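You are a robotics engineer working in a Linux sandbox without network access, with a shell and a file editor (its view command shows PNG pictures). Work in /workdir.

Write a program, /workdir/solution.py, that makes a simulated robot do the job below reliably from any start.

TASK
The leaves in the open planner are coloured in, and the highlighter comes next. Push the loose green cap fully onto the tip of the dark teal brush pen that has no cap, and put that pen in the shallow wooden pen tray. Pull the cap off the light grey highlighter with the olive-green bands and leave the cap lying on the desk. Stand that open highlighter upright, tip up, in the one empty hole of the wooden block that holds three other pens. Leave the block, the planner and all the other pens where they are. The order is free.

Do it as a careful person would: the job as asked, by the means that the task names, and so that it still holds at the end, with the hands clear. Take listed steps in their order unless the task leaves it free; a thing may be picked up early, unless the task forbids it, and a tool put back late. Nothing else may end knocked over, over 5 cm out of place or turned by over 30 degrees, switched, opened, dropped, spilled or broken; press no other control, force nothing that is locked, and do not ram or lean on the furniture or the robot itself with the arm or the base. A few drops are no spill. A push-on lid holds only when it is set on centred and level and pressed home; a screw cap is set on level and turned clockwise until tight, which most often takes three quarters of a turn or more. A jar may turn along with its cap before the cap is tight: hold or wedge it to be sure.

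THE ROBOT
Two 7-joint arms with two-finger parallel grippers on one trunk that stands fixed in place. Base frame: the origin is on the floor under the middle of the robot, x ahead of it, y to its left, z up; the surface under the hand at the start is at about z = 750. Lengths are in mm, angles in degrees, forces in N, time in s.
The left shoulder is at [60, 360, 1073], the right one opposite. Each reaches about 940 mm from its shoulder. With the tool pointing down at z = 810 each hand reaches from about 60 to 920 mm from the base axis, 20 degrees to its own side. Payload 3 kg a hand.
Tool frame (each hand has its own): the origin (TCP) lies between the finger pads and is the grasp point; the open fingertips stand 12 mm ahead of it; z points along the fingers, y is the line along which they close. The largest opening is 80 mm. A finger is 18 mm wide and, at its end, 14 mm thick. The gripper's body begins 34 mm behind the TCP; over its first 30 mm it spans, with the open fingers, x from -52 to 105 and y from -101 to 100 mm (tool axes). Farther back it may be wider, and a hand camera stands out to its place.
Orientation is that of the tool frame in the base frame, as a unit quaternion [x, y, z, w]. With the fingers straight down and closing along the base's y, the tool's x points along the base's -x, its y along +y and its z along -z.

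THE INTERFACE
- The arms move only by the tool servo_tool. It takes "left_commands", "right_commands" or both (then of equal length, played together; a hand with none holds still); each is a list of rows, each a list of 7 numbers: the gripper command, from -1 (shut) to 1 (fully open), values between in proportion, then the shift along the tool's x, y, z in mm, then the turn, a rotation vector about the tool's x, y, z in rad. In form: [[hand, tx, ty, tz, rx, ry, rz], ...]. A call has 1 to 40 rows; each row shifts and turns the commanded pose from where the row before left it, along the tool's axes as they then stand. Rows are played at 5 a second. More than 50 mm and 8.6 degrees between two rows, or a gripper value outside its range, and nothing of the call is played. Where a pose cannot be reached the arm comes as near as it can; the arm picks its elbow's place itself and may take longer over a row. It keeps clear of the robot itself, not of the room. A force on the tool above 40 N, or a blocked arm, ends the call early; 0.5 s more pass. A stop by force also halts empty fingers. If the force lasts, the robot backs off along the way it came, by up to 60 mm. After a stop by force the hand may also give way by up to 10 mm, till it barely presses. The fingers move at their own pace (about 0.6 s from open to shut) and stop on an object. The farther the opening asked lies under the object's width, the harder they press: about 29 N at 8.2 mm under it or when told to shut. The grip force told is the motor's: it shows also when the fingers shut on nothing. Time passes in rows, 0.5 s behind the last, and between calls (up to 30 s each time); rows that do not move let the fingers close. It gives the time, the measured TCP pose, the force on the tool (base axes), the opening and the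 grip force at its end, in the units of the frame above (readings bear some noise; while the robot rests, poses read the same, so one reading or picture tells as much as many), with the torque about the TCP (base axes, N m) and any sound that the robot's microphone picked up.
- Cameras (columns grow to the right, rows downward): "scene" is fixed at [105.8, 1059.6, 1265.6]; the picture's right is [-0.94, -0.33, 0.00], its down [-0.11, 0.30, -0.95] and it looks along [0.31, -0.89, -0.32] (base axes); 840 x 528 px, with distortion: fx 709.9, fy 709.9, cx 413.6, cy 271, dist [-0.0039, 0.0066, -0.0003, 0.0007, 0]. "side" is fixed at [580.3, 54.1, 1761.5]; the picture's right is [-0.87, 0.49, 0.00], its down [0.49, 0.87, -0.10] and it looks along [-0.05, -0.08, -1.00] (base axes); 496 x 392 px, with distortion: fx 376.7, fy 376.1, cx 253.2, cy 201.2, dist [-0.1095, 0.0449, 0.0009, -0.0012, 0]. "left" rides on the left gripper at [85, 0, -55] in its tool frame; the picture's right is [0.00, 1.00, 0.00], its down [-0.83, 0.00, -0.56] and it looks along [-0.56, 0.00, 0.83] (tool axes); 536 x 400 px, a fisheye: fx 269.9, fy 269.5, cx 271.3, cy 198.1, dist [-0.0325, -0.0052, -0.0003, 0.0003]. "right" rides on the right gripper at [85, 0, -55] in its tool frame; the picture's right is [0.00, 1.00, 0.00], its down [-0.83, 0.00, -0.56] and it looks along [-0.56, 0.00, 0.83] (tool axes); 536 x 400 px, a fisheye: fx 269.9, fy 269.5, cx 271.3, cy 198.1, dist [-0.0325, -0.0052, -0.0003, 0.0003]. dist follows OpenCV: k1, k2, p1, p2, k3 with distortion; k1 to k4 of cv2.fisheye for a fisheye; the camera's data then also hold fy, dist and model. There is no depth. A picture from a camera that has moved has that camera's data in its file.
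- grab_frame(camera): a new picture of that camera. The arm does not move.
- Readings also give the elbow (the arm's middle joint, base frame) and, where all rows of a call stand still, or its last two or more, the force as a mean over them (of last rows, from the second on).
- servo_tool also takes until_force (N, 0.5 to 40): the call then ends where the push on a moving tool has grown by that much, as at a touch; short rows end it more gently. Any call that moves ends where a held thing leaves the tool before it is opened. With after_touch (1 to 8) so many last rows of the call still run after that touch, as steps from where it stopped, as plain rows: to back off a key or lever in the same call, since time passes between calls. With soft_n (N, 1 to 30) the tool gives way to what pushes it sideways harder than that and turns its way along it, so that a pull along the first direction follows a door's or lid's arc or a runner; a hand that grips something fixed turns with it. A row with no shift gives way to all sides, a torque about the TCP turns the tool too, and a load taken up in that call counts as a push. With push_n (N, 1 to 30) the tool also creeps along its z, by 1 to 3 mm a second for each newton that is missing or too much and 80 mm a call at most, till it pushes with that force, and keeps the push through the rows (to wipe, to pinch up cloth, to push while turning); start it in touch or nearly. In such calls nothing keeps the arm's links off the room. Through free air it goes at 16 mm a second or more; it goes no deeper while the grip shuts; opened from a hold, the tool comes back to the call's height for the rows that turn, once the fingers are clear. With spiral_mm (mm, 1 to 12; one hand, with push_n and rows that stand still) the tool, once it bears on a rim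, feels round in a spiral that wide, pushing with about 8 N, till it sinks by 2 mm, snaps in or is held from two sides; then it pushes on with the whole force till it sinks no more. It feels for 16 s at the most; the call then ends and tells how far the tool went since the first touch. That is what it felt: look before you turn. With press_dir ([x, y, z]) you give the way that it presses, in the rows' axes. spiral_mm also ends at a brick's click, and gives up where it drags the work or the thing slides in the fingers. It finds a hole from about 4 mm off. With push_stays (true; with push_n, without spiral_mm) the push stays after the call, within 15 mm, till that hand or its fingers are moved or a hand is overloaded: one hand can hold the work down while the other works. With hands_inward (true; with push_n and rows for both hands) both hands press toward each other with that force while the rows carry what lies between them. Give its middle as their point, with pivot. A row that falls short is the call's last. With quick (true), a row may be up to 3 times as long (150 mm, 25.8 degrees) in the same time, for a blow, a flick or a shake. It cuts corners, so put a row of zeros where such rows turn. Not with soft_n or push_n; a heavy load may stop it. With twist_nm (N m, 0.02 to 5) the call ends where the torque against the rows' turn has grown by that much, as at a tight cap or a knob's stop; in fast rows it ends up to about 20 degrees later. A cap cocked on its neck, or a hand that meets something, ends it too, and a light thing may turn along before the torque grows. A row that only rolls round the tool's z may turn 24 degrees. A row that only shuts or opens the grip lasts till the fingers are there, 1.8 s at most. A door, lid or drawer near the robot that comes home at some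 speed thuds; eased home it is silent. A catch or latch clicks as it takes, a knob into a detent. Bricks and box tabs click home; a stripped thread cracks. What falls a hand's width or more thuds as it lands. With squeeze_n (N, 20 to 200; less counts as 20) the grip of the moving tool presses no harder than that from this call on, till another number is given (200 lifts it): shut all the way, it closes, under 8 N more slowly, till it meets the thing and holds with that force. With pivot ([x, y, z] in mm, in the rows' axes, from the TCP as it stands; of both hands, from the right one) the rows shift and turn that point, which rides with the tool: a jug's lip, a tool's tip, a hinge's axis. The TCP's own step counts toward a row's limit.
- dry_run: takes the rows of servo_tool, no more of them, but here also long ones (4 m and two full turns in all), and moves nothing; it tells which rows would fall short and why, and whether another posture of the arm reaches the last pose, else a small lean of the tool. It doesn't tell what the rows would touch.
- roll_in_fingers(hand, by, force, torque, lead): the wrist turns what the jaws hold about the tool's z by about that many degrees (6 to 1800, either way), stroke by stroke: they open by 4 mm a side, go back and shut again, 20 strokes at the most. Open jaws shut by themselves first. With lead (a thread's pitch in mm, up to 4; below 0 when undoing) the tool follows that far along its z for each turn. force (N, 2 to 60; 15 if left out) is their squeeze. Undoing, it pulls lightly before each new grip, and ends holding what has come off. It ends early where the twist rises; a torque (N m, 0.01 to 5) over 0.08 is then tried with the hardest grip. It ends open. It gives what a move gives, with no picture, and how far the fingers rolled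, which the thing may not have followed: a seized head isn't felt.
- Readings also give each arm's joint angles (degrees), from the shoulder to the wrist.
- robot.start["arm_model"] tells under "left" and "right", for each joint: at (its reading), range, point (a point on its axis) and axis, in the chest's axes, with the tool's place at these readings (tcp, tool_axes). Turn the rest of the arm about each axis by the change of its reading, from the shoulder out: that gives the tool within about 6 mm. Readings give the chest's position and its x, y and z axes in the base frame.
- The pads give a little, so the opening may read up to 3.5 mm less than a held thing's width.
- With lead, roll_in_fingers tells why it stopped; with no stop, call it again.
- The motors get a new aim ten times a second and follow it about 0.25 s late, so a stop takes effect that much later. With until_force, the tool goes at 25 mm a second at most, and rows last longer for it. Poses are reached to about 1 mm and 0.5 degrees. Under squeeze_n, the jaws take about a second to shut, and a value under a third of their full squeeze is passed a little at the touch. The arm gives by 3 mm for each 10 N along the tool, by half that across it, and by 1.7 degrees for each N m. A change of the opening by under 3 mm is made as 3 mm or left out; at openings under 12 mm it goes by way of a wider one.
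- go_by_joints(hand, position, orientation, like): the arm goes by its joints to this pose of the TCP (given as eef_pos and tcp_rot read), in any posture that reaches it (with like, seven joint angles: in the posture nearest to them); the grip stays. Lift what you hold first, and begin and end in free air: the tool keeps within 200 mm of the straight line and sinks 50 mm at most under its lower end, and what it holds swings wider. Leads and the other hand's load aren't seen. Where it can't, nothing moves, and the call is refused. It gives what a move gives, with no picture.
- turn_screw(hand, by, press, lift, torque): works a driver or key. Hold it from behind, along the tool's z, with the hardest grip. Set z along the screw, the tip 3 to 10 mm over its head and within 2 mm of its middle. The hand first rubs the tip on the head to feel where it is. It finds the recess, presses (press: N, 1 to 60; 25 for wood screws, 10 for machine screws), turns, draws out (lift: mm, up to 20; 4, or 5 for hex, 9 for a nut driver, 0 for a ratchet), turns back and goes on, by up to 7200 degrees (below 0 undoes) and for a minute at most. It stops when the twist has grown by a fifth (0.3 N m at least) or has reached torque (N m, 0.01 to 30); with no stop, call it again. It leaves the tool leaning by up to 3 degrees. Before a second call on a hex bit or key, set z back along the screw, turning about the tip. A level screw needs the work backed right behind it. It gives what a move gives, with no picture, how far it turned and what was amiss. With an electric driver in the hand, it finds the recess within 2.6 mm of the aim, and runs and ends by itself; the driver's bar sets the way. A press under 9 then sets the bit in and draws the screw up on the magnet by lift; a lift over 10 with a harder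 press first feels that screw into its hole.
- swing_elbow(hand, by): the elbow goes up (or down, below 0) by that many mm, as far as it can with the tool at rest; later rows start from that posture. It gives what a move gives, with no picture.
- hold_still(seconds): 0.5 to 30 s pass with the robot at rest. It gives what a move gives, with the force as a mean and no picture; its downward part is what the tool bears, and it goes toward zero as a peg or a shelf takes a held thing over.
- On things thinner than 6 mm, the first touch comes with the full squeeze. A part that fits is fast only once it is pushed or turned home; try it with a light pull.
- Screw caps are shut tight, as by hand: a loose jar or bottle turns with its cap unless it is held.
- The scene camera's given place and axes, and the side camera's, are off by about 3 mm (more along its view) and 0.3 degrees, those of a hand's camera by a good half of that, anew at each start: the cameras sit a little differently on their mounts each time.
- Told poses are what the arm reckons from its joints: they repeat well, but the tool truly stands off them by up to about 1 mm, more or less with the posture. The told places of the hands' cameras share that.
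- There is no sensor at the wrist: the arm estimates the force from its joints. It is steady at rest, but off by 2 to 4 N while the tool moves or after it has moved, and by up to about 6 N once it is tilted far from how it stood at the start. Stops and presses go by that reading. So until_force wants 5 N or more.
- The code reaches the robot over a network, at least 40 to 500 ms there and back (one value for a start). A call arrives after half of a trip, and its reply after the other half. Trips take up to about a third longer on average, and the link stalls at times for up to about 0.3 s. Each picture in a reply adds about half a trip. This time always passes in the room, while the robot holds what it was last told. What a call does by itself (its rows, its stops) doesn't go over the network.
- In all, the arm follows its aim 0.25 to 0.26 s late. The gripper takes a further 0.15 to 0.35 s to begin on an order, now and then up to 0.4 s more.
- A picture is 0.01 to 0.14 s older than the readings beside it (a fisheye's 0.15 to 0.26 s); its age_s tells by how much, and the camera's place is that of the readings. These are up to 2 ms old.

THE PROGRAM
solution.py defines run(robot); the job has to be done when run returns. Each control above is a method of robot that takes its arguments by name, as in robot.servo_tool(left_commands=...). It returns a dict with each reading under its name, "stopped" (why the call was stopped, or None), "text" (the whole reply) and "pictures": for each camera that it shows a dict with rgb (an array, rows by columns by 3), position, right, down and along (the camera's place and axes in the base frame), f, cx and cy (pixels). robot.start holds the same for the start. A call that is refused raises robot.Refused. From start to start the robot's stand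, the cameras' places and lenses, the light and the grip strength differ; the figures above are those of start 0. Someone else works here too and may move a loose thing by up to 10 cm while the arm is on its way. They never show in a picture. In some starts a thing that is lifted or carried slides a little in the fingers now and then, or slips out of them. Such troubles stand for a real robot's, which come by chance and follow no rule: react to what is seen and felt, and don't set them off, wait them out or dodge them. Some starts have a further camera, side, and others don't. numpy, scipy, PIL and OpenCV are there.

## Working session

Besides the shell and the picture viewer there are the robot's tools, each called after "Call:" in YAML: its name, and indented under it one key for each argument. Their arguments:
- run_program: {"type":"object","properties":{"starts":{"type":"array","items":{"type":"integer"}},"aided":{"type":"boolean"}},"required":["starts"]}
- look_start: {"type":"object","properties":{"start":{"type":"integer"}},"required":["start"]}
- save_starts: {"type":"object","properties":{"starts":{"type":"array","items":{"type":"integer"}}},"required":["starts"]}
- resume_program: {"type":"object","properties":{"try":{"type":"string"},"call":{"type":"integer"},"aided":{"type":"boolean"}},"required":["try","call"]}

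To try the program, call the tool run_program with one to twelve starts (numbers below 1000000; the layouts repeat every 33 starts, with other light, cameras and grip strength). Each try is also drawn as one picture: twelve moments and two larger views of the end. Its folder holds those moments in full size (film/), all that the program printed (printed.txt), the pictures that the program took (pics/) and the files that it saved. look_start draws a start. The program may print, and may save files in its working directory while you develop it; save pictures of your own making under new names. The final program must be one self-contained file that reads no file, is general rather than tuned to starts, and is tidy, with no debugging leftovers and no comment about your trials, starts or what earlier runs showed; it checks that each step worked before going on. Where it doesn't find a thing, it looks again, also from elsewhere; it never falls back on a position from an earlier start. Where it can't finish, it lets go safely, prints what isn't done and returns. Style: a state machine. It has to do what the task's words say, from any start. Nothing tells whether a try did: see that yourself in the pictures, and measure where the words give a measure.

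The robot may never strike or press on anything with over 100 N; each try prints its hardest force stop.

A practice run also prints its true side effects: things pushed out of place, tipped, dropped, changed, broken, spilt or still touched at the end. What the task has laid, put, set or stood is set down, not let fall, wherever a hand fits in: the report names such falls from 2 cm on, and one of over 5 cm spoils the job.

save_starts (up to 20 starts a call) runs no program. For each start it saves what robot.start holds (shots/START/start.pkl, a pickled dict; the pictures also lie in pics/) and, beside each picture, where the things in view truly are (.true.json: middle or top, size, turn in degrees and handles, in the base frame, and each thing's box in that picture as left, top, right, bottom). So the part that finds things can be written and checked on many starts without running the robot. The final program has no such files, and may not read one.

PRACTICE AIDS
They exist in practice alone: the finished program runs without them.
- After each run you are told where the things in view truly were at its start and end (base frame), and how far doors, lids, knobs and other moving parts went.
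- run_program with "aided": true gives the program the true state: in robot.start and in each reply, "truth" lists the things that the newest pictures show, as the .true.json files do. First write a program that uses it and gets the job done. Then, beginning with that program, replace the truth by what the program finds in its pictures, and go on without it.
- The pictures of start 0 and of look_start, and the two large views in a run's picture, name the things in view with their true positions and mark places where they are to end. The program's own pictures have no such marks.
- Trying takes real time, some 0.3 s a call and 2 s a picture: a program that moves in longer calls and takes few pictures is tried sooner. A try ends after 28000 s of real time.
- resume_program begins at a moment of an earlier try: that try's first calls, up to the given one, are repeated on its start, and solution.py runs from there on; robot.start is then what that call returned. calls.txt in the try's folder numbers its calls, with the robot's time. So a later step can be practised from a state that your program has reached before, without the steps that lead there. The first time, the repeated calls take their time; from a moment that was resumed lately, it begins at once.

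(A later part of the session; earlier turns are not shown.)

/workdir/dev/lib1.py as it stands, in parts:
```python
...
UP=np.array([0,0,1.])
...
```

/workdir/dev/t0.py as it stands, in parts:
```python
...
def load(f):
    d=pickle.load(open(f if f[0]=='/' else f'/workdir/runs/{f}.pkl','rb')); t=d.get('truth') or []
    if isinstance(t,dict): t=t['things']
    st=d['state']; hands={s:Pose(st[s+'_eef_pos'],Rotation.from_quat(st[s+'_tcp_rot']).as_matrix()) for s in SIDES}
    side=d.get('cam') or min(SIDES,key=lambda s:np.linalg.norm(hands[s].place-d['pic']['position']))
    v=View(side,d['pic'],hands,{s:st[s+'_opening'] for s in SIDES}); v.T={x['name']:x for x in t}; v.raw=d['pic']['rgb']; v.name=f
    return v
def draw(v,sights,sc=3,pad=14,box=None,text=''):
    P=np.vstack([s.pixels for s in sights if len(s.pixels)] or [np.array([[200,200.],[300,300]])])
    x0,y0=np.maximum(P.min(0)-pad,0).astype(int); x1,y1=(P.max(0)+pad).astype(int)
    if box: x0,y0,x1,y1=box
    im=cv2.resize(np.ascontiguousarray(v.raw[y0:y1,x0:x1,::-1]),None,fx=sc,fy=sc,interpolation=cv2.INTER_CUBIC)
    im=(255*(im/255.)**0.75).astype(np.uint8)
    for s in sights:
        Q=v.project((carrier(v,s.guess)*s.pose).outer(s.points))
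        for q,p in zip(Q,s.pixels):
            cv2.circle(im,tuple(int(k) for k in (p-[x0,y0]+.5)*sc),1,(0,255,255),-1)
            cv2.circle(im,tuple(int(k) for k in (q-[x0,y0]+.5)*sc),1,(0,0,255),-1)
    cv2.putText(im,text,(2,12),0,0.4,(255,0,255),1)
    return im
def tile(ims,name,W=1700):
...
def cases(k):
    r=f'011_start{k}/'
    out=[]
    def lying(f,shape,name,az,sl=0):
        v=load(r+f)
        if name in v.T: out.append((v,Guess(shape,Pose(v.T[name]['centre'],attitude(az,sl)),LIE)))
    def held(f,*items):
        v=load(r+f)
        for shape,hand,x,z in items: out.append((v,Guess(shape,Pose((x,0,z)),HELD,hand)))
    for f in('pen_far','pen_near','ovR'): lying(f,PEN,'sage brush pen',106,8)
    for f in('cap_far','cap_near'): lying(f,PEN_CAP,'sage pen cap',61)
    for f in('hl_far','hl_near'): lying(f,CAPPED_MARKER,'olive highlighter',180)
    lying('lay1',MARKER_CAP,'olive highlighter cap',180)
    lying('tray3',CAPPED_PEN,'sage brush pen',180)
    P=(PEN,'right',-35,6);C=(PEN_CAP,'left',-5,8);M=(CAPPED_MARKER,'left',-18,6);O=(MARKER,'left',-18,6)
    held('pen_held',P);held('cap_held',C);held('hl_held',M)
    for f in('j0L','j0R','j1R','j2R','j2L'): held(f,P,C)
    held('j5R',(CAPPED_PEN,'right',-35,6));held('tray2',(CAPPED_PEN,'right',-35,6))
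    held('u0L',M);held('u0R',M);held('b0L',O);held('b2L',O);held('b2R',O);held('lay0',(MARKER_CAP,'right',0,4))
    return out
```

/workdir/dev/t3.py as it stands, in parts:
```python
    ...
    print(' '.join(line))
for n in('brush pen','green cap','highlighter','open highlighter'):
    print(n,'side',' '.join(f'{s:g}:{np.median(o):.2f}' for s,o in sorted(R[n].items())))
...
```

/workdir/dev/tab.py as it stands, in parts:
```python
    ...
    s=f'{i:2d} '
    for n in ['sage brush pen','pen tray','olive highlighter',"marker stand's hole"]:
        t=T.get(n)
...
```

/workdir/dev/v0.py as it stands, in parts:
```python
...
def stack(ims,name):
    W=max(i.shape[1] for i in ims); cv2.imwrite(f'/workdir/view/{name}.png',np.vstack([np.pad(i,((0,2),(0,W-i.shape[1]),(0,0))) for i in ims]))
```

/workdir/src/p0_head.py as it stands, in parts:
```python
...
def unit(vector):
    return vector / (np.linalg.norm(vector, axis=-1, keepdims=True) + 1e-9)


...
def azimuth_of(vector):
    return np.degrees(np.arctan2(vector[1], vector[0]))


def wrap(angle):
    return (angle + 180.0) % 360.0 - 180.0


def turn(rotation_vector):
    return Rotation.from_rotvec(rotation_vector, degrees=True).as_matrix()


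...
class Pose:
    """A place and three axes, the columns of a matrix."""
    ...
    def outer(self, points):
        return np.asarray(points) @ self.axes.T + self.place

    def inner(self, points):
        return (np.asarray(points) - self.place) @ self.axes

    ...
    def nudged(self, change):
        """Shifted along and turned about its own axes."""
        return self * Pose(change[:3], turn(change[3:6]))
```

View /workdir/view/a.png

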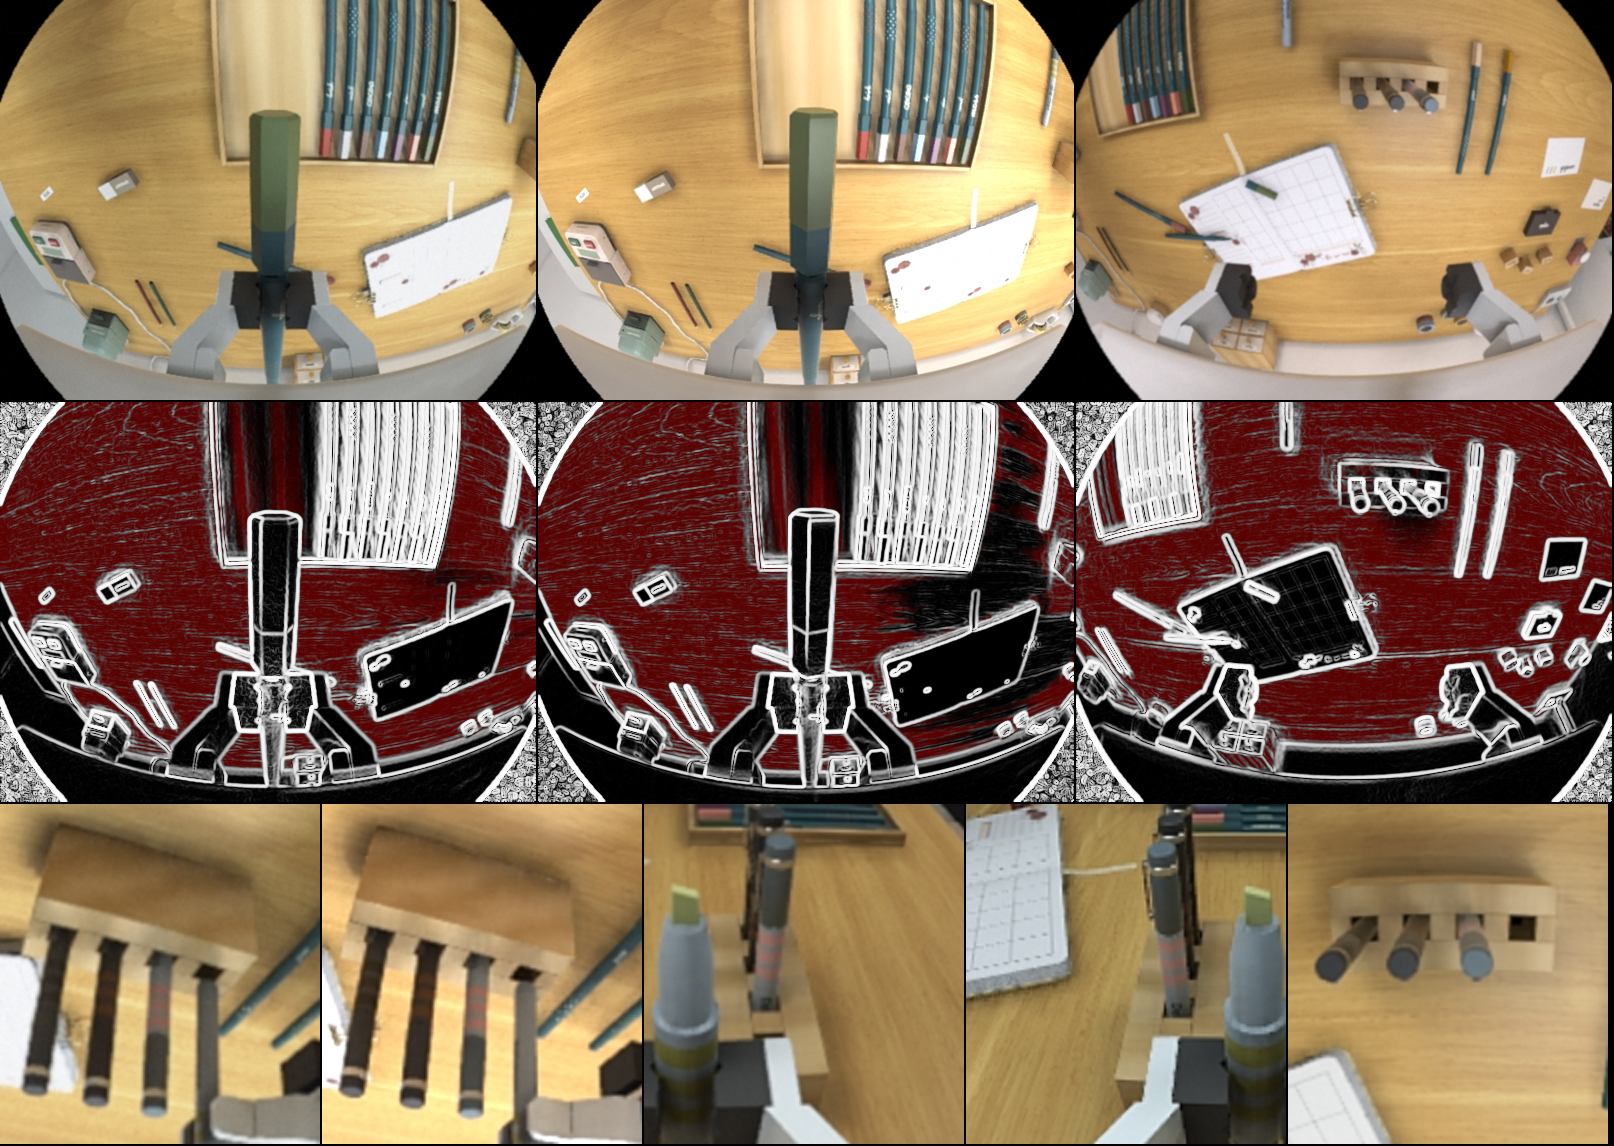

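```bash
cd /workdir/src; cat > p1_vision.py <<'E'

# ---------------------------------------------------------------- pictures

# The range of each paint in log R/G, log G/B and log brightness against the desk.
PAINTS = {
    "teal": ((-1.0, -0.19), (-0.2, 0.14), (-2.4, -0.05)),
    "green": ((-0.22, -0.07), (0.19, 0.6), (-1.7, 0.1)),
    "brush": ((-0.1, 0.02), (0.03, 0.3), (-1.6, -0.3)),
    "grey": ((-0.09, 0.08), (-0.1, 0.18), (-0.65, 0.3)),
    "band": ((-0.05, 0.08), (0.33, 0.85), (-1.3, 0.3)),
    "slate": ((-0.16, -0.04), (-0.12, 0.06), (-1.1, -0.15)),
    "wood": ((0.13, 0.36), (0.3, 0.8), (-0.7, 0.6)),
    "dark": ((-1.0, 1.0), (-1.0, 1.5), (-9.0, -0.7)),
}
PAINT_FADE = np.array([0.08, 0.1, 0.3])
DESK_TINT = np.array([0.21, 0.48])

Hand = namedtuple("Hand", "pose opening load")


def hand_boxes(opening):
    """Boxes in the tool frame that hide what lies behind them: body, pads and finger links."""
    half = opening / 2
    boxes = [((-32, -100, -100), (31, 100, -36))]
    for low, high in (((-10, half, -11), (10, half + 16, 13)), ((-10, half + 9, -40), (11, half + 29, -5))):
        boxes += [(low, high), ((low[0], -high[1], low[2]), (high[0], -low[1], high[2]))]
    return boxes


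class View:
    """A picture from a hand's camera, with a map of how well each pixel matches each paint."""

    def __init__(self, side, picture, camera, hands):
        self.side, self.camera, self.hands = side, camera, hands
        self.focal = np.array([picture["f"], picture["fy"]])
        self.centre = np.array([picture["cx"], picture["cy"]])
        self.bend = np.r_[picture["dist"][3::-1], 1.0]
        self.rgb = cv2.GaussianBlur(np.asarray(picture["rgb"], np.float32), (0, 0), 0.7)
        self.maps = self._paint_maps()

    def _paint_maps(self):
        logs = np.log(self.rgb + 4)
        tone = np.dstack([-np.diff(logs, axis=2), logs.mean(axis=2)])
        glare = self.rgb[..., 0] > 247
        desk = (np.abs(tone[..., :2] - DESK_TINT) < (0.17, 0.25)).all(axis=2) & (tone[..., 2] > 4) & ~glare
        tone -= np.median(tone[desk], axis=0) - np.r_[DESK_TINT, 0] if desk.mean() > 0.02 else (0, 0, 4.8)
        tone[glare, 0] = 0.45 * tone[glare, 1]
        maps = {}
        for name, ranges in PAINTS.items():
            low, high = np.transpose(ranges)
            maps[name] = np.clip(1 - np.maximum(low - tone, tone - high) / PAINT_FADE, 0, 1).prod(axis=2)
        maps["thing"] = (1 - maps["wood"]) * np.clip((0.2 - tone[..., 2]) / 0.3, 0, 1)
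        slope = sum(cv2.Sobel(logs, -1, k, 1 - k, scale=0.125) ** 2 for k in (0, 1)).mean(axis=2)
        maps["edge"] = slope / (slope + 0.04 ** 2)
        return {name: image.astype(np.float32) for name, image in maps.items()}

    def project(self, points, camera=None):
        rays = (camera or self.camera).inner(points)
        aside = np.hypot(rays[..., :1], rays[..., 1:2]) + 1e-9
        angle = np.arctan2(aside, rays[..., 2:])
        return rays[..., :2] / aside * angle * np.polyval(self.bend, angle ** 2) * self.focal + self.centre

    def paint_at(self, paint, points):
        return sample(self.maps[paint], self.project(points))

    def sees(self, points, through=None):
        """Which points lie in the picture, hidden neither by a hand nor by its load (but for hand `through`)."""
        pixels = self.project(points)
        seen = ((pixels > 2) & (pixels < np.array(self.rgb.shape[1::-1]) - 3)).all(axis=-1)
        seen &= unit(self.camera.inner(points))[..., 2] > 0.52
        for side, hand in self.hands.items():
            blinds = [(hand.pose, box) for box in hand_boxes(hand.opening)]
            if hand.load and side != through:
                rod = hand.load.shape
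                blinds.append((hand.pose * hand.load.pose, ((rod.rear, -7, -5), (rod.front, 7, 5))))
            for frame, (low, high) in blinds:
                eye = frame.inner(self.camera.place)
                rays = frame.inner(points) - eye + 1e-9
                first, second = (low - eye) / rays, (high - eye) / rays
                enter, leave = np.minimum(first, second).max(axis=-1), np.maximum(first, second).min(axis=-1)
                seen &= (enter > leave) | (enter > 1) | (leave < 0)
        return seen

    def pixel_size(self, point):
        return np.linalg.norm(point - self.camera.place) / self.focal[0]


def sample(image, pixels):
    pixels = np.asarray(pixels, np.float32)
    return cv2.remap(image, pixels[..., 0], pixels[..., 1], cv2.INTER_LINEAR)


def grid(xs, ys, z):
    """Points on a level plane, as an array of len(xs) by len(ys)."""
    return np.stack(np.meshgrid(xs, ys, [z], indexing="ij"), axis=-1)[:, :, 0].astype(float)


# ---------------------------------------------------------------- shapes
#
# A shape gives, in its own frame and for a camera at `eye`,
#   probes: groups of points that show a paint (weight above 0) or don't (below 0),
#   marks:  points on its outline, each with the direction across the outline.
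# Its key is the point and paint from which a search over a whole picture starts, `rest` the
# height of its origin over the desk, and `grain` the step of that search.

Probe = namedtuple("Probe", "paint weight points")


class Rod:
    """A pen or a cap: a radius and paints along its x axis."""

    rest, grain, slack = 10.0, 2.0, (4, 3, 6, 0, 4, 3)

    def __init__(self, name, profile, paints, key, girth_slack=0.01):
        self.name, self.profile, self.paints, self.girth_slack = name, profile, paints, girth_slack
        self.key = next((np.array([key, 0.0, 0.0]), paint) for low, high, paint in paints if low <= key <= high)
        self.stations, self.radii = np.transpose(profile)
        self.rear, self.front = self.stations[[0, -1]]

    def capped(self, name, cap, middle, key):
        """This pen with the middle of a cap at the given station."""
        mouth = middle + cap.rear
        profile = [(s, r) for s, r in self.profile if s <= mouth] + [(s + middle + 0.01, r) for s, r in cap.profile]
        paints = [(low, min(high, mouth), paint) for low, high, paint in self.paints if low < mouth]
        paints += [(low + middle, high + middle, paint) for low, high, paint in cap.paints]
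        return Rod(name, profile, paints, key, cap.girth_slack)

    def radius(self, station):
        return np.interp(station, self.stations, self.radii)

    def _surface(self, eye, stations, across, extra=0.0):
        """Points on the side that faces the eye; across runs from -1 to 1 between the outlines."""
        facing = unit(eye * [0, 1, 1])
        sideways = np.cross([1, 0, 0], facing)
        stations = np.asarray(stations, float)[:, None]
        radius = self.radius(stations) + extra
        return np.vstack([stations * [1, 0, 0] + radius * (k * sideways + np.sqrt(1 - k * k) * facing)
                          for k in across])

    def _end(self, eye, outward, beyond=0.0):
        """Where the outline crosses the axis at the rear (outward -1) or the front (1)."""
        stations, rims = np.tile(self.stations, 2), np.r_[self.radii, -self.radii]
        last = np.argmax(outward * np.arctan2(stations - eye[0], np.hypot(*eye[1:]) - rims))
        return np.array([[stations[last] + outward * beyond, 0, 0]]) + rims[last] * unit(eye * [0, 1, 1])

    def probes(self, eye, pixel):
        margin = 0.8 + 1.2 * pixel
        groups = []
        for low, high, paint in self.paints:
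            count = int(np.clip((high - low) / 4, 2, 24))
            stations = low + (high - low) * (np.arange(count) + 0.5) / count
            weight = np.sqrt(high - low)
            groups.append(Probe(paint, weight, self._surface(eye, stations, (-0.5, 0, 0.5))))
            groups.append(Probe(paint, -0.7 * weight, self._surface(eye, stations, (-1, 1), margin)))
        for outward, paint in ((-1, self.paints[0][2]), (1, self.paints[-1][2])):
            groups.append(Probe(paint, -4.0, np.vstack([self._end(eye, outward, margin + k) for k in (0, 2, 5)])))
        outline = self._surface(eye, np.linspace(self.rear + 1, self.front - 1, 24), (-1, 1))
        groups.append(Probe("edge", 0.5 * sum(max(group.weight, 0) for group in groups), outline))
        return groups

    def marks(self, eye):
        # Stations at even steps in the picture, and none at a shoulder.
        distance = np.hypot(*eye[1:])
        bearings = np.arctan2([self.rear + 2 - eye[0], self.front - 2 - eye[0]], distance)
        stations = eye[0] + distance * np.tan(np.arange(*bearings, 0.015))
        stations = stations[np.abs(self.radius(stations + 1.5) - self.radius(stations - 1.5)) < 0.75]
        sides = self._surface(eye, stations, (-1, 1))
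        rings = [a[1] for a, b in zip(self.paints, self.paints[1:]) if a[2] != b[2] and a[1] == b[0]]
        crossings = np.vstack(3 * [self._end(eye, -1), self._end(eye, 1)] + [self._surface(eye, rings, (-0.3, 0, 0.3))])
        return np.vstack([sides, crossings]), np.vstack([unit(sides * [0, 1, 1]), [[1, 0, 0]] * len(crossings)])


def rectangle(half_x, half_y, z, count, middle_x=0.0):
    """Points round a level rectangle, each with its outward direction."""
    points, directions = [], []
    for k in np.linspace(-1, 1, count + 2)[1:-1]:
        for sign in (-1, 1):
            points += [(middle_x + sign * half_x, k * half_y, z), (middle_x + k * half_x, sign * half_y, z)]
            directions += [(sign, 0, 0), (0, sign, 0)]
    return np.array(points), np.array(directions, float)


class Tray:
    """The shallow pen tray, its x axis along the pens."""

    name, rest, grain, slack, girth_slack = "pen tray", 0.0, 4.0, (4, 4, 0, 0, 0, 1.5), 0.0
    half, wall, floor, top = np.array([104.0, 125.0]), 5.0, 5.0, 16.0
    key = (np.array([101.0, 122.0, 16.0]), "edge")

    def ring(self, outside, count=10):
        return rectangle(*(self.half + outside), self.top, count)

    def probes(self, eye, pixel):
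        return [Probe("edge", 1.0, self.ring(0)[0]), Probe("edge", 1.0, self.ring(-self.wall)[0]),
                Probe("wood", 1.0, self.ring(-self.wall / 2)[0]), Probe("edge", -1.0, self.ring(10)[0]),
                Probe("wood", 0.5, self.ring(22)[0])]

    def marks(self, eye):
        return [np.vstack(pair) for pair in zip(self.ring(0, 14), self.ring(-self.wall, 14))]


class Block:
    """The wooden block, its x axis along the row of holes and toward the empty one."""

    name, rest, grain, slack, girth_slack = "wooden block", 0.0, 2.5, (3, 3, 0, 0, 0, 3), 0.0
    half, top, depth, pen_top = np.array([56.0, 23.0]), 58.0, 54.0, 140.0
    hole, hole_half, pens = np.array([39.0, 0.0, 58.0]), 7.0, (-39.0, -13.0, 13.0)
    key = (hole, "dark")

    def rim(self, outside, count):
        return rectangle(self.hole_half + outside, self.hole_half + outside, self.top, count, self.hole[0])

    def probes(self, eye, pixel):
        shafts = np.array([(x, 0, z) for x in self.pens for z in np.linspace(self.top + 8, self.pen_top - 6, 7)])
        beside = np.cross(UP, unit((eye - shafts) * [1, 1, 0]))
        return [Probe("dark", 1.0, self.rim(-3.5, 2)[0]), Probe("thing", 2.0, shafts),
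                Probe("wood", 1.0, self.rim(3.5, 3)[0]), Probe("edge", 1.0, self.rim(0, 3)[0]),
                Probe("edge", 1.0, np.vstack([shafts - 5.5 * beside, shafts + 5.5 * beside])),
                Probe("wood", 1.0, rectangle(*(self.half - 5), self.top, 6)[0]),
                Probe("edge", 0.5, rectangle(*self.half, self.top, 6)[0])]

    def marks(self, eye):
        return [np.vstack(pair) for pair in zip(self.rim(0, 5), rectangle(*self.half, self.top, 3))]

    def solid(self):
        """Points on the block and its pens, to keep the hands away from."""
        pens = [(x, 0, z) for x in self.pens for z in np.linspace(self.top, self.pen_top, 9)]
        return np.vstack([rectangle(*self.half, z, 9)[0] for z in (15, 35, self.top)] + [pens])


PEN = Rod("brush pen",
          [(-89, 3.9), (-45, 4.95), (0, 5.05), (51, 5.05), (51.1, 4.25), (62, 4.25), (63.5, 4.4), (77.6, 2.6),
           (77.7, 2.45), (84, 1.6), (89.2, 0.35)],
          [(-89, -75, "teal"), (-75, 51, "teal"), (51, 77.6, "teal"), (77.6, 89.2, "brush")], key=0)
PEN_CAP = Rod("green cap", [(-24, 6.7), (0, 6.5), (22, 6.1), (23.6, 5.5)],
              [(-24, -7.2, "teal"), (-7.2, 23.6, "green")], key=8, girth_slack=0.04)
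MARKER = Rod("open highlighter",
             [(-62.5, 3.8), (-59.5, 4.9), (-52, 5.35), (37.2, 5.5), (37.3, 4.35), (45, 4.35), (52, 3.65), (55, 3.1),
              (55.1, 2.05), (63, 1.6)],
             [(-62.5, 10, "grey"), (10, 15.4, "band"), (15.4, 19.1, "grey"), (19.1, 24.5, "band"),
              (24.5, 28, "grey"), (28, 33.5, "band"), (33.5, 55, "grey"), (55, 63, "band")], key=22)
MARKER_CAP = Rod("highlighter's cap", [(-18, 5.75), (18, 5.55)], [(-18, 10, "slate"), (13.5, 18, "slate")],
                 key=-4, girth_slack=0.02)
PEN_CAP_SEAT, MARKER_CAP_SEAT = 75.0, 55.4
CAPPED_PEN = PEN.capped("capped brush pen", PEN_CAP, PEN_CAP_SEAT, key=83)
CAPPED_MARKER = MARKER.capped("highlighter", MARKER_CAP, MARKER_CAP_SEAT, key=22)
TRAY, BLOCK = Tray(), Block()


# ---------------------------------------------------------------- fitting shapes to pictures

# A shape with a guess at its pose (in the base frame, or in the tool frame of `hand`) and the
# slack of that guess: shifts along and turns about the shape's own axes.
Guess = namedtuple("Guess", "shape pose slack hand", defaults=[None])
Edges = namedtuple("Edges", "points outward pixels normals weights")
Sighting = namedtuple("Sighting", "view guess pose score share edges")

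CAMERA_SLACK = np.array([1.5, 1.5, 1.5, 0.2, 0.2, 0.2, 0.25])  # the last: pixels by which outlines swell


def carrier(view, guess):
    return view.hands[guess.hand].pose if guess.hand else Pose()


def visible(view, guess, pose, points):
    """A held thing lies midway between the pads, wherever the camera's error seems to put it."""
    if guess.hand:
        pose = Pose(pose.place * [1, 0, 1], pose.axes)
    return view.sees((carrier(view, guess) * pose).outer(points), through=guess.hand)


def credit(groups):
    return sum(max(group.weight, 0) for group in groups) + 1e-6


def visible_probes(view, guess, pose):
    """The probes that the camera can see, and their share of all."""
    placed = carrier(view, guess) * pose
    groups = guess.shape.probes(placed.inner(view.camera.place), view.pixel_size(placed.place))
    seen = np.split(visible(view, guess, pose, np.vstack([group.points for group in groups])),
                    np.cumsum([len(group.points) for group in groups]))
    kept = [Probe(g.paint, g.weight * mask.mean(), g.points[mask]) for g, mask in zip(groups, seen) if mask.any()]
    return kept, credit(kept) / credit(groups)


def match(view, groups, pose, changes):
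    """For each change of the pose, how well the picture shows the probes: 1 at best."""
    turns = turn(changes[:, 3:6])
    total = np.zeros(len(changes))
    for group in groups:
        points = pose.outer(group.points @ turns.transpose(0, 2, 1) + changes[:, None, :3])
        total += group.weight * view.paint_at(group.paint, points).mean(axis=1)
    return total / credit(groups)


def settle(view, guess):
    """The pose near the guess that matches the picture best, by ever narrower random sampling."""
    random = np.random.default_rng(0)
    start = carrier(view, guess) * guess.pose
    mean, spread = np.zeros(6), np.eye(6)
    for _ in range(14):
        groups, _ = visible_probes(view, guess, guess.pose.nudged(mean * guess.slack))
        tries = random.multivariate_normal(mean, spread, 400)
        merit = match(view, groups, start, tries * guess.slack) - 0.006 * (tries ** 2).sum(axis=1)
        best = tries[np.argsort(-merit)[:25]]
        mean, spread = best.mean(axis=0), 0.7 * np.cov(best.T) + 0.3 * spread
    return guess.pose.nudged(mean * guess.slack)


def find_edges(view, guess, pose):
    """For each visible mark, the strongest edge near where the pose puts it."""
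    placed = carrier(view, guess) * pose
    points, across = guess.shape.marks(placed.inner(view.camera.place))
    seen = visible(view, guess, pose, points)
    pixels = view.project(placed.outer(points))
    normals = unit(view.project(placed.outer(points + 0.1 * across)) - pixels)
    steps = np.arange(-5.0, 5.1, 0.25)
    colours = sample(view.rgb, pixels[:, None] + steps[:, None] * normals[:, None])
    slope = np.linalg.norm(colours[:, 4:] - colours[:, :-4], axis=2)
    steps = steps[2:-2]
    peak = np.argmax(slope * np.exp(-(steps / 3.0) ** 2 / 2), axis=1)
    near = np.abs(steps - steps[peak, None]) <= 1.5
    strength = (slope * near).max(axis=1)
    crest = np.maximum(slope - 0.6 * strength[:, None], 0) * near + 1e-9
    pixels = pixels + ((crest * steps).sum(axis=1) / crest.sum(axis=1))[:, None] * normals
    outward = across[:, 0] == 0
    return Edges(*(column[seen] for column in (points, outward, pixels, normals, strength / (strength + 15))))


def fuse(sightings, cameras_err=True):
    """The poses that explain the edges of all the sightings at once, one for each shape."""
    guesses = {s.guess.shape: s.guess for s in sightings}
    sides = sorted({s.view.side for s in sightings}) if cameras_err else []
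    slack = np.array([np.r_[g.slack, g.shape.girth_slack] for g in guesses.values()] + [CAMERA_SLACK] * len(sides))

    def changes_of(x):
        return dict(zip([*guesses, *sides], x.reshape(slack.shape) * slack))

    def misfit(x, softness):
        changes, parts = changes_of(x), [x]
        for view, guess, *_, edges in sightings:
            change, error = changes[guess.shape], changes.get(view.side, np.zeros(7))
            pose = carrier(view, guess) * guesses[guess.shape].pose.nudged(change)
            points = pose.outer(edges.points * (1 + change[6] * np.array([0, 1, 1])))
            off = ((view.project(points, view.camera.nudged(error)) - edges.pixels) * edges.normals).sum(axis=1)
            off += error[6] * edges.outward
            parts.append(edges.weights * np.sign(off) * softness * np.sqrt(np.log1p((off / softness) ** 2)) / 0.8)
        return np.concatenate(parts)

    x = np.zeros(slack.size)
    for softness in (6.0, 0.8):
        x = least_squares(misfit, x, args=(softness,), max_nfev=15).x
    return {shape: guess.pose.nudged(changes_of(x)[shape]) for shape, guess in guesses.items()}


def sight(view, guess, wider=1.0):
    """Look for a shape near a guess in one picture."""
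    loose = guess._replace(slack=np.hypot(wider * np.array(guess.slack), [1.5, 1.5, 1.0, 0, 0.2, 0.2]))
    pose = settle(view, loose)
    for _ in range(2):
        near = loose._replace(pose=pose, slack=np.minimum(loose.slack, 3))
        pose = fuse([Sighting(view, near, pose, 0, 0, find_edges(view, guess, pose))], False)[guess.shape]
    groups, share = visible_probes(view, guess, pose)
    score = match(view, groups, carrier(view, guess) * pose, np.zeros((1, 6)))[0]
    return Sighting(view, guess, pose, score, share, find_edges(view, guess, pose))


def scan(view, shape, count=3):
    """Sightings of a shape lying or standing anywhere on the desk in a picture, the best first."""
    key, paint = shape.key
    span = np.arange(-400, 400, shape.grain)
    cells = grid(view.camera.place[0] + span, view.camera.place[1] + span, DESK + shape.rest + key[2])
    seeds = cells[view.paint_at(paint, cells) > 0.4]
    seeds = seeds[view.sees(seeds) & (np.linalg.norm(seeds - view.camera.place, axis=1) < 520)]
    if not len(seeds):
        return []
    seeds = np.random.default_rng(0).permutation(seeds)[:4000]
    groups = shape.probes(400 * UP, 1.0)
    sparse = [g._replace(points=g.points[::len(g.points) // 6 + 1]) for g in groups if g.weight > 0][:4]
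    reach = max(np.linalg.norm(g.points - key, axis=1).max() for g in groups)
    changes = []
    for heading in np.arange(0, 360, np.degrees(2 * shape.grain / reach)):
        tries = np.hstack([seeds - turn(heading * UP) @ key, np.tile(heading * UP, (len(seeds), 1))])
        changes.append(tries[np.argsort(-match(view, sparse, Pose(), tries))[:60]])
    changes = np.vstack(changes)
    merit = match(view, groups, Pose(), changes)
    found = []
    while len(found) < count and merit.max() > 0.3:
        best = changes[np.argmax(merit)]
        found.append(sight(view, Guess(shape, Pose().nudged(best), shape.slack)))
        same = (np.linalg.norm(changes[:, :2] - best[:2], axis=1) < 15) & (np.abs(wrap(changes[:, 5] - best[5])) < 30)
        merit[same] = 0
    return sorted(found, key=lambda s: -s.score * np.sqrt(s.share))
E
cd ../dev; python3 - <<'E'
s=open('t0.py').read()
a=s.index("    st=d['state']"); b=s.index("def draw(")
s=s[:a]+'''    st=d['state']; hands={s:Hand(Pose(st[s+'_eef_pos'],Rotation.from_quat(st[s+'_tcp_rot']).as_matrix()),st[s+'_opening'],None) for s in SIDES}
    side=d.get('cam') or min(SIDES,key=lambda s:np.linalg.norm(hands[s].pose.place-d['pic']['position']))
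    p=d['pic']; cam=Pose(hands[side].pose.outer([85,0,-55]),np.transpose([p[k] for k in('right','down','along')]))
    v=View(side,p,cam,hands); v.T={x['name']:x for x in t}; v.raw=p['rgb']; v.name=f
    return v
def shot(k,side):
    d=pickle.load(open(f'/workdir/shots/{k}/start.pkl','rb')); t=json.load(open(f'/workdir/shots/{k}/pics/000_{side}.true.json'))
    pickle.dump(dict(state=d,pic=d['pictures'][side],cam=side,truth=t),open('/tmp/x%d.pkl'%os.getpid(),'wb')); v=load('/tmp/x%d.pkl'%os.getpid()); v.name=f'{k}/{side}'; return v
'''+s[b:]
s=s.replace("s.pixels","s.edges.pixels").replace("s.points","s.edges.points")
open('t0.py','w').write(s)
E
cat > t6.py <<'E'
from t0 import *
def off(k): return np.array([0,0,0.]) if k in(0,3,6,9,12,33,36,39) else np.array([-50,-50,0.]) if k in(1,4,7,10,13,15,17,19,21,23,34,37) else np.array([-50,0,0.])
TR={PEN:((818,-104,767),107),PEN_CAP:((720,49,767),61),CAPPED_MARKER:((468,100,756),180),BLOCK:((570,217,750),90),TRAY:((500,-150,750),0)}
def test(v,k):
    out=v.name.ljust(20)
    for sh,(c,az) in TR.items():
        t=time.time(); F=scan(v,sh); c=np.array(c)+off(k); t=time.time()-t
        g=Guess(sh,Pose(c,turn(az*UP)),sh.slack); share=visible_probes(v,g,g.pose)[1]
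        ok=[np.linalg.norm((s.pose.place-c)[:2])<12 and (sh is TRAY or abs(wrap(azimuth_of(s.pose.axes[:,0])-az))<15) for s in F]
        T=[s for s,o in zip(F,ok) if o]; W=[s for s,o in zip(F,ok) if not o]
        out+=f'| {share:.1f} '+(f'T{T[0].score:.2f} ' if T else 'T---- ')+(f'F{W[0].score*W[0].share**.5:.2f}' if W else 'F----')+f' {t:.0f}s'
    print(out)
if __name__=='__main__':
    print(' '*20,[s.name for s in TR])
    for k in(6,7,8,10):
        for f in('ovL','ovR'): test(load(f'011_start{k}/{f}'),k)
    for k in range(0,40,5):
        for s in SIDES: test(shot(k,s),k)
E
python3 t6.py
```

```text
                     ['brush pen', 'green cap', 'highlighter', 'wooden block', 'pen tray']
011_start6/ovL      | 1.0 T---- F0.73 2s| 1.0 T0.96 F0.57 1s| 0.8 T0.92 F0.59 1s| 1.0 T---- F0.83 3s| 0.6 T0.84 F0.63 5s
011_start6/ovR      | 1.0 T---- F0.71 2s| 1.0 T0.77 F0.58 1s| 0.5 T0.60 F0.39 1s| 0.2 T---- F0.73 1s| 0.6 T---- F0.55 5s
011_start7/ovL      | 1.0 T---- F0.83 2s| 1.0 T0.99 F0.55 1s| 0.3 T---- F0.39 1s| 1.0 T---- F0.83 2s| 0.5 T---- F0.54 5s
011_start7/ovR      | 1.0 T---- F0.84 2s| 1.0 T0.76 F0.56 1s| 0.3 T---- F0.39 1s| 0.1 T---- F0.71 1s| 0.5 T---- F0.56 5s
011_start8/ovL      | 1.0 T---- F0.51 2s| 1.0 T0.95 F0.48 0s| 0.3 T---- F0.46 1s| 1.0 T---- F0.84 2s| 0.5 T0.79 F0.54 5s
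011_start8/ovR      | 1.0 T0.84 F0.81 2s| 1.0 T0.73 F0.60 1s| 0.2 T---- F0.35 1s| 0.0 T---- F0.61 1s| 0.5 T---- F0.53 5s
011_start10/ovL     | 1.0 T---- F0.79 2s| 1.0 T0.98 F0.58 0s| 0.3 T---- F0.36 1s| 1.0 T---- F0.84 2s| 0.5 T---- F0.54 6s
011_start10/ovR     | 1.0 T---- F0.81 2s| 1.0 T0.70 F0.55 1s| 0.3 T---- F0.37 1s| 0.1 T---- F0.68 1s| 0.5 T---- F0.54 4s
0/left              | 1.0 T---- F0.57 2s| 1.0 T---- F0.51 1s| 1.0 T0.85 F0.62 1s| 1.0 T0.90 F0.83 2s| 0.7 T0.81 F0.66 4s
0/right             | 1.0 T---- F0.71 3s| 1.0 T0.92 F0.58 0s| 0.9 T0.86 F0.58 1s| 0.7 T---- F0.76 1s| 0.7 T0.82 F0.58 5s
5/left              | 1.0 T---- F0.82 1s| 1.0 T0.95 F0.48 0s| 0.2 T---- F0.34 1s| 1.0 T0.94 F0.87 1s| 0.3 T---- F0.51 4s
5/right             | 1.0 T---- F0.81 2s| 1.0 T0.80 F0.48 1s| 1.0 T0.82 F0.60 1s| 1.0 T---- F0.83 1s| 0.8 T0.67 F0.54 6s
10/left             | 1.0 T---- F0.68 1s| 1.0 T0.98 F0.66 1s| 0.0 T---- F0.31 1s| 0.1 T---- F0.64 1s| 0.2 T---- F0.53 4s
10/right            | 0.9 T---- F0.87 3s| 1.0 T0.83 F0.70 1s| 1.0 T0.80 F0.44 1s| 0.7 T---- F0.78 1s| 1.0 T0.83 F---- 5s
15/left             | 1.0 T---- F0.78 1s| 1.0 T0.98 F0.49 0s| 0.0 T---- F0.42 1s| 0.0 T---- F0.58 1s| 0.1 T---- F0.56 4s
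15/right            | 1.0 T---- F0.83 2s| 1.0 T0.75 F0.51 1s| 0.3 T---- F0.40 1s| 0.1 T---- F0.53 1s| 0.5 T---- F0.55 5s
20/left             | 1.0 T---- F0.64 2s| 1.0 T0.94 F0.62 1s| 0.3 T---- F0.39 2s| 1.0 T---- F0.86 2s| 0.5 T0.79 F0.53 5s
20/right            | 1.0 T0.83 F0.79 3s| 1.0 T---- F0.44 0s| 0.4 T0.56 F0.31 2s| 0.1 T---- F0.72 1s| 0.6 T---- F0.55 4s
25/left             | 1.0 T---- F0.82 2s| 1.0 T0.92 F0.41 1s| 0.7 T0.88 F0.54 1s| 1.0 T0.91 F0.78 2s| 0.3 T---- F0.52 5s
25/right            | 1.0 T---- F0.77 2s| 1.0 T0.74 F0.42 1s| 1.0 T0.81 F0.44 2s| 0.7 T---- F0.75 1s| 0.7 T0.66 F0.54 6s
30/left             | 1.0 T---- F0.62 2s| 1.0 T0.95 F0.43 1s| 0.7 T0.91 F0.52 1s| 1.0 T---- F0.84 2s| 0.5 T---- F0.55 5s
30/right            | 1.0 T0.84 F0.86 2s| 1.0 T---- F0.54 1s| 0.0 T---- F0.44 1s| 0.0 T---- F0.68 1s| 0.4 T---- F0.51 6s
35/left             | 1.0 T---- F0.72 1s| 1.0 T0.89 F0.45 1s| 0.1 T---- F0.33 1s| 1.0 T0.92 F0.86 1s| 0.2 T---- F0.52 5s
35/right            | 1.0 T---- F0.73 3s| 1.0 T---- F0.58 1s| 0.8 T0.78 F0.50 1s| 0.3 T---- F0.73 1s| 0.7 T---- F0.55 6s
```

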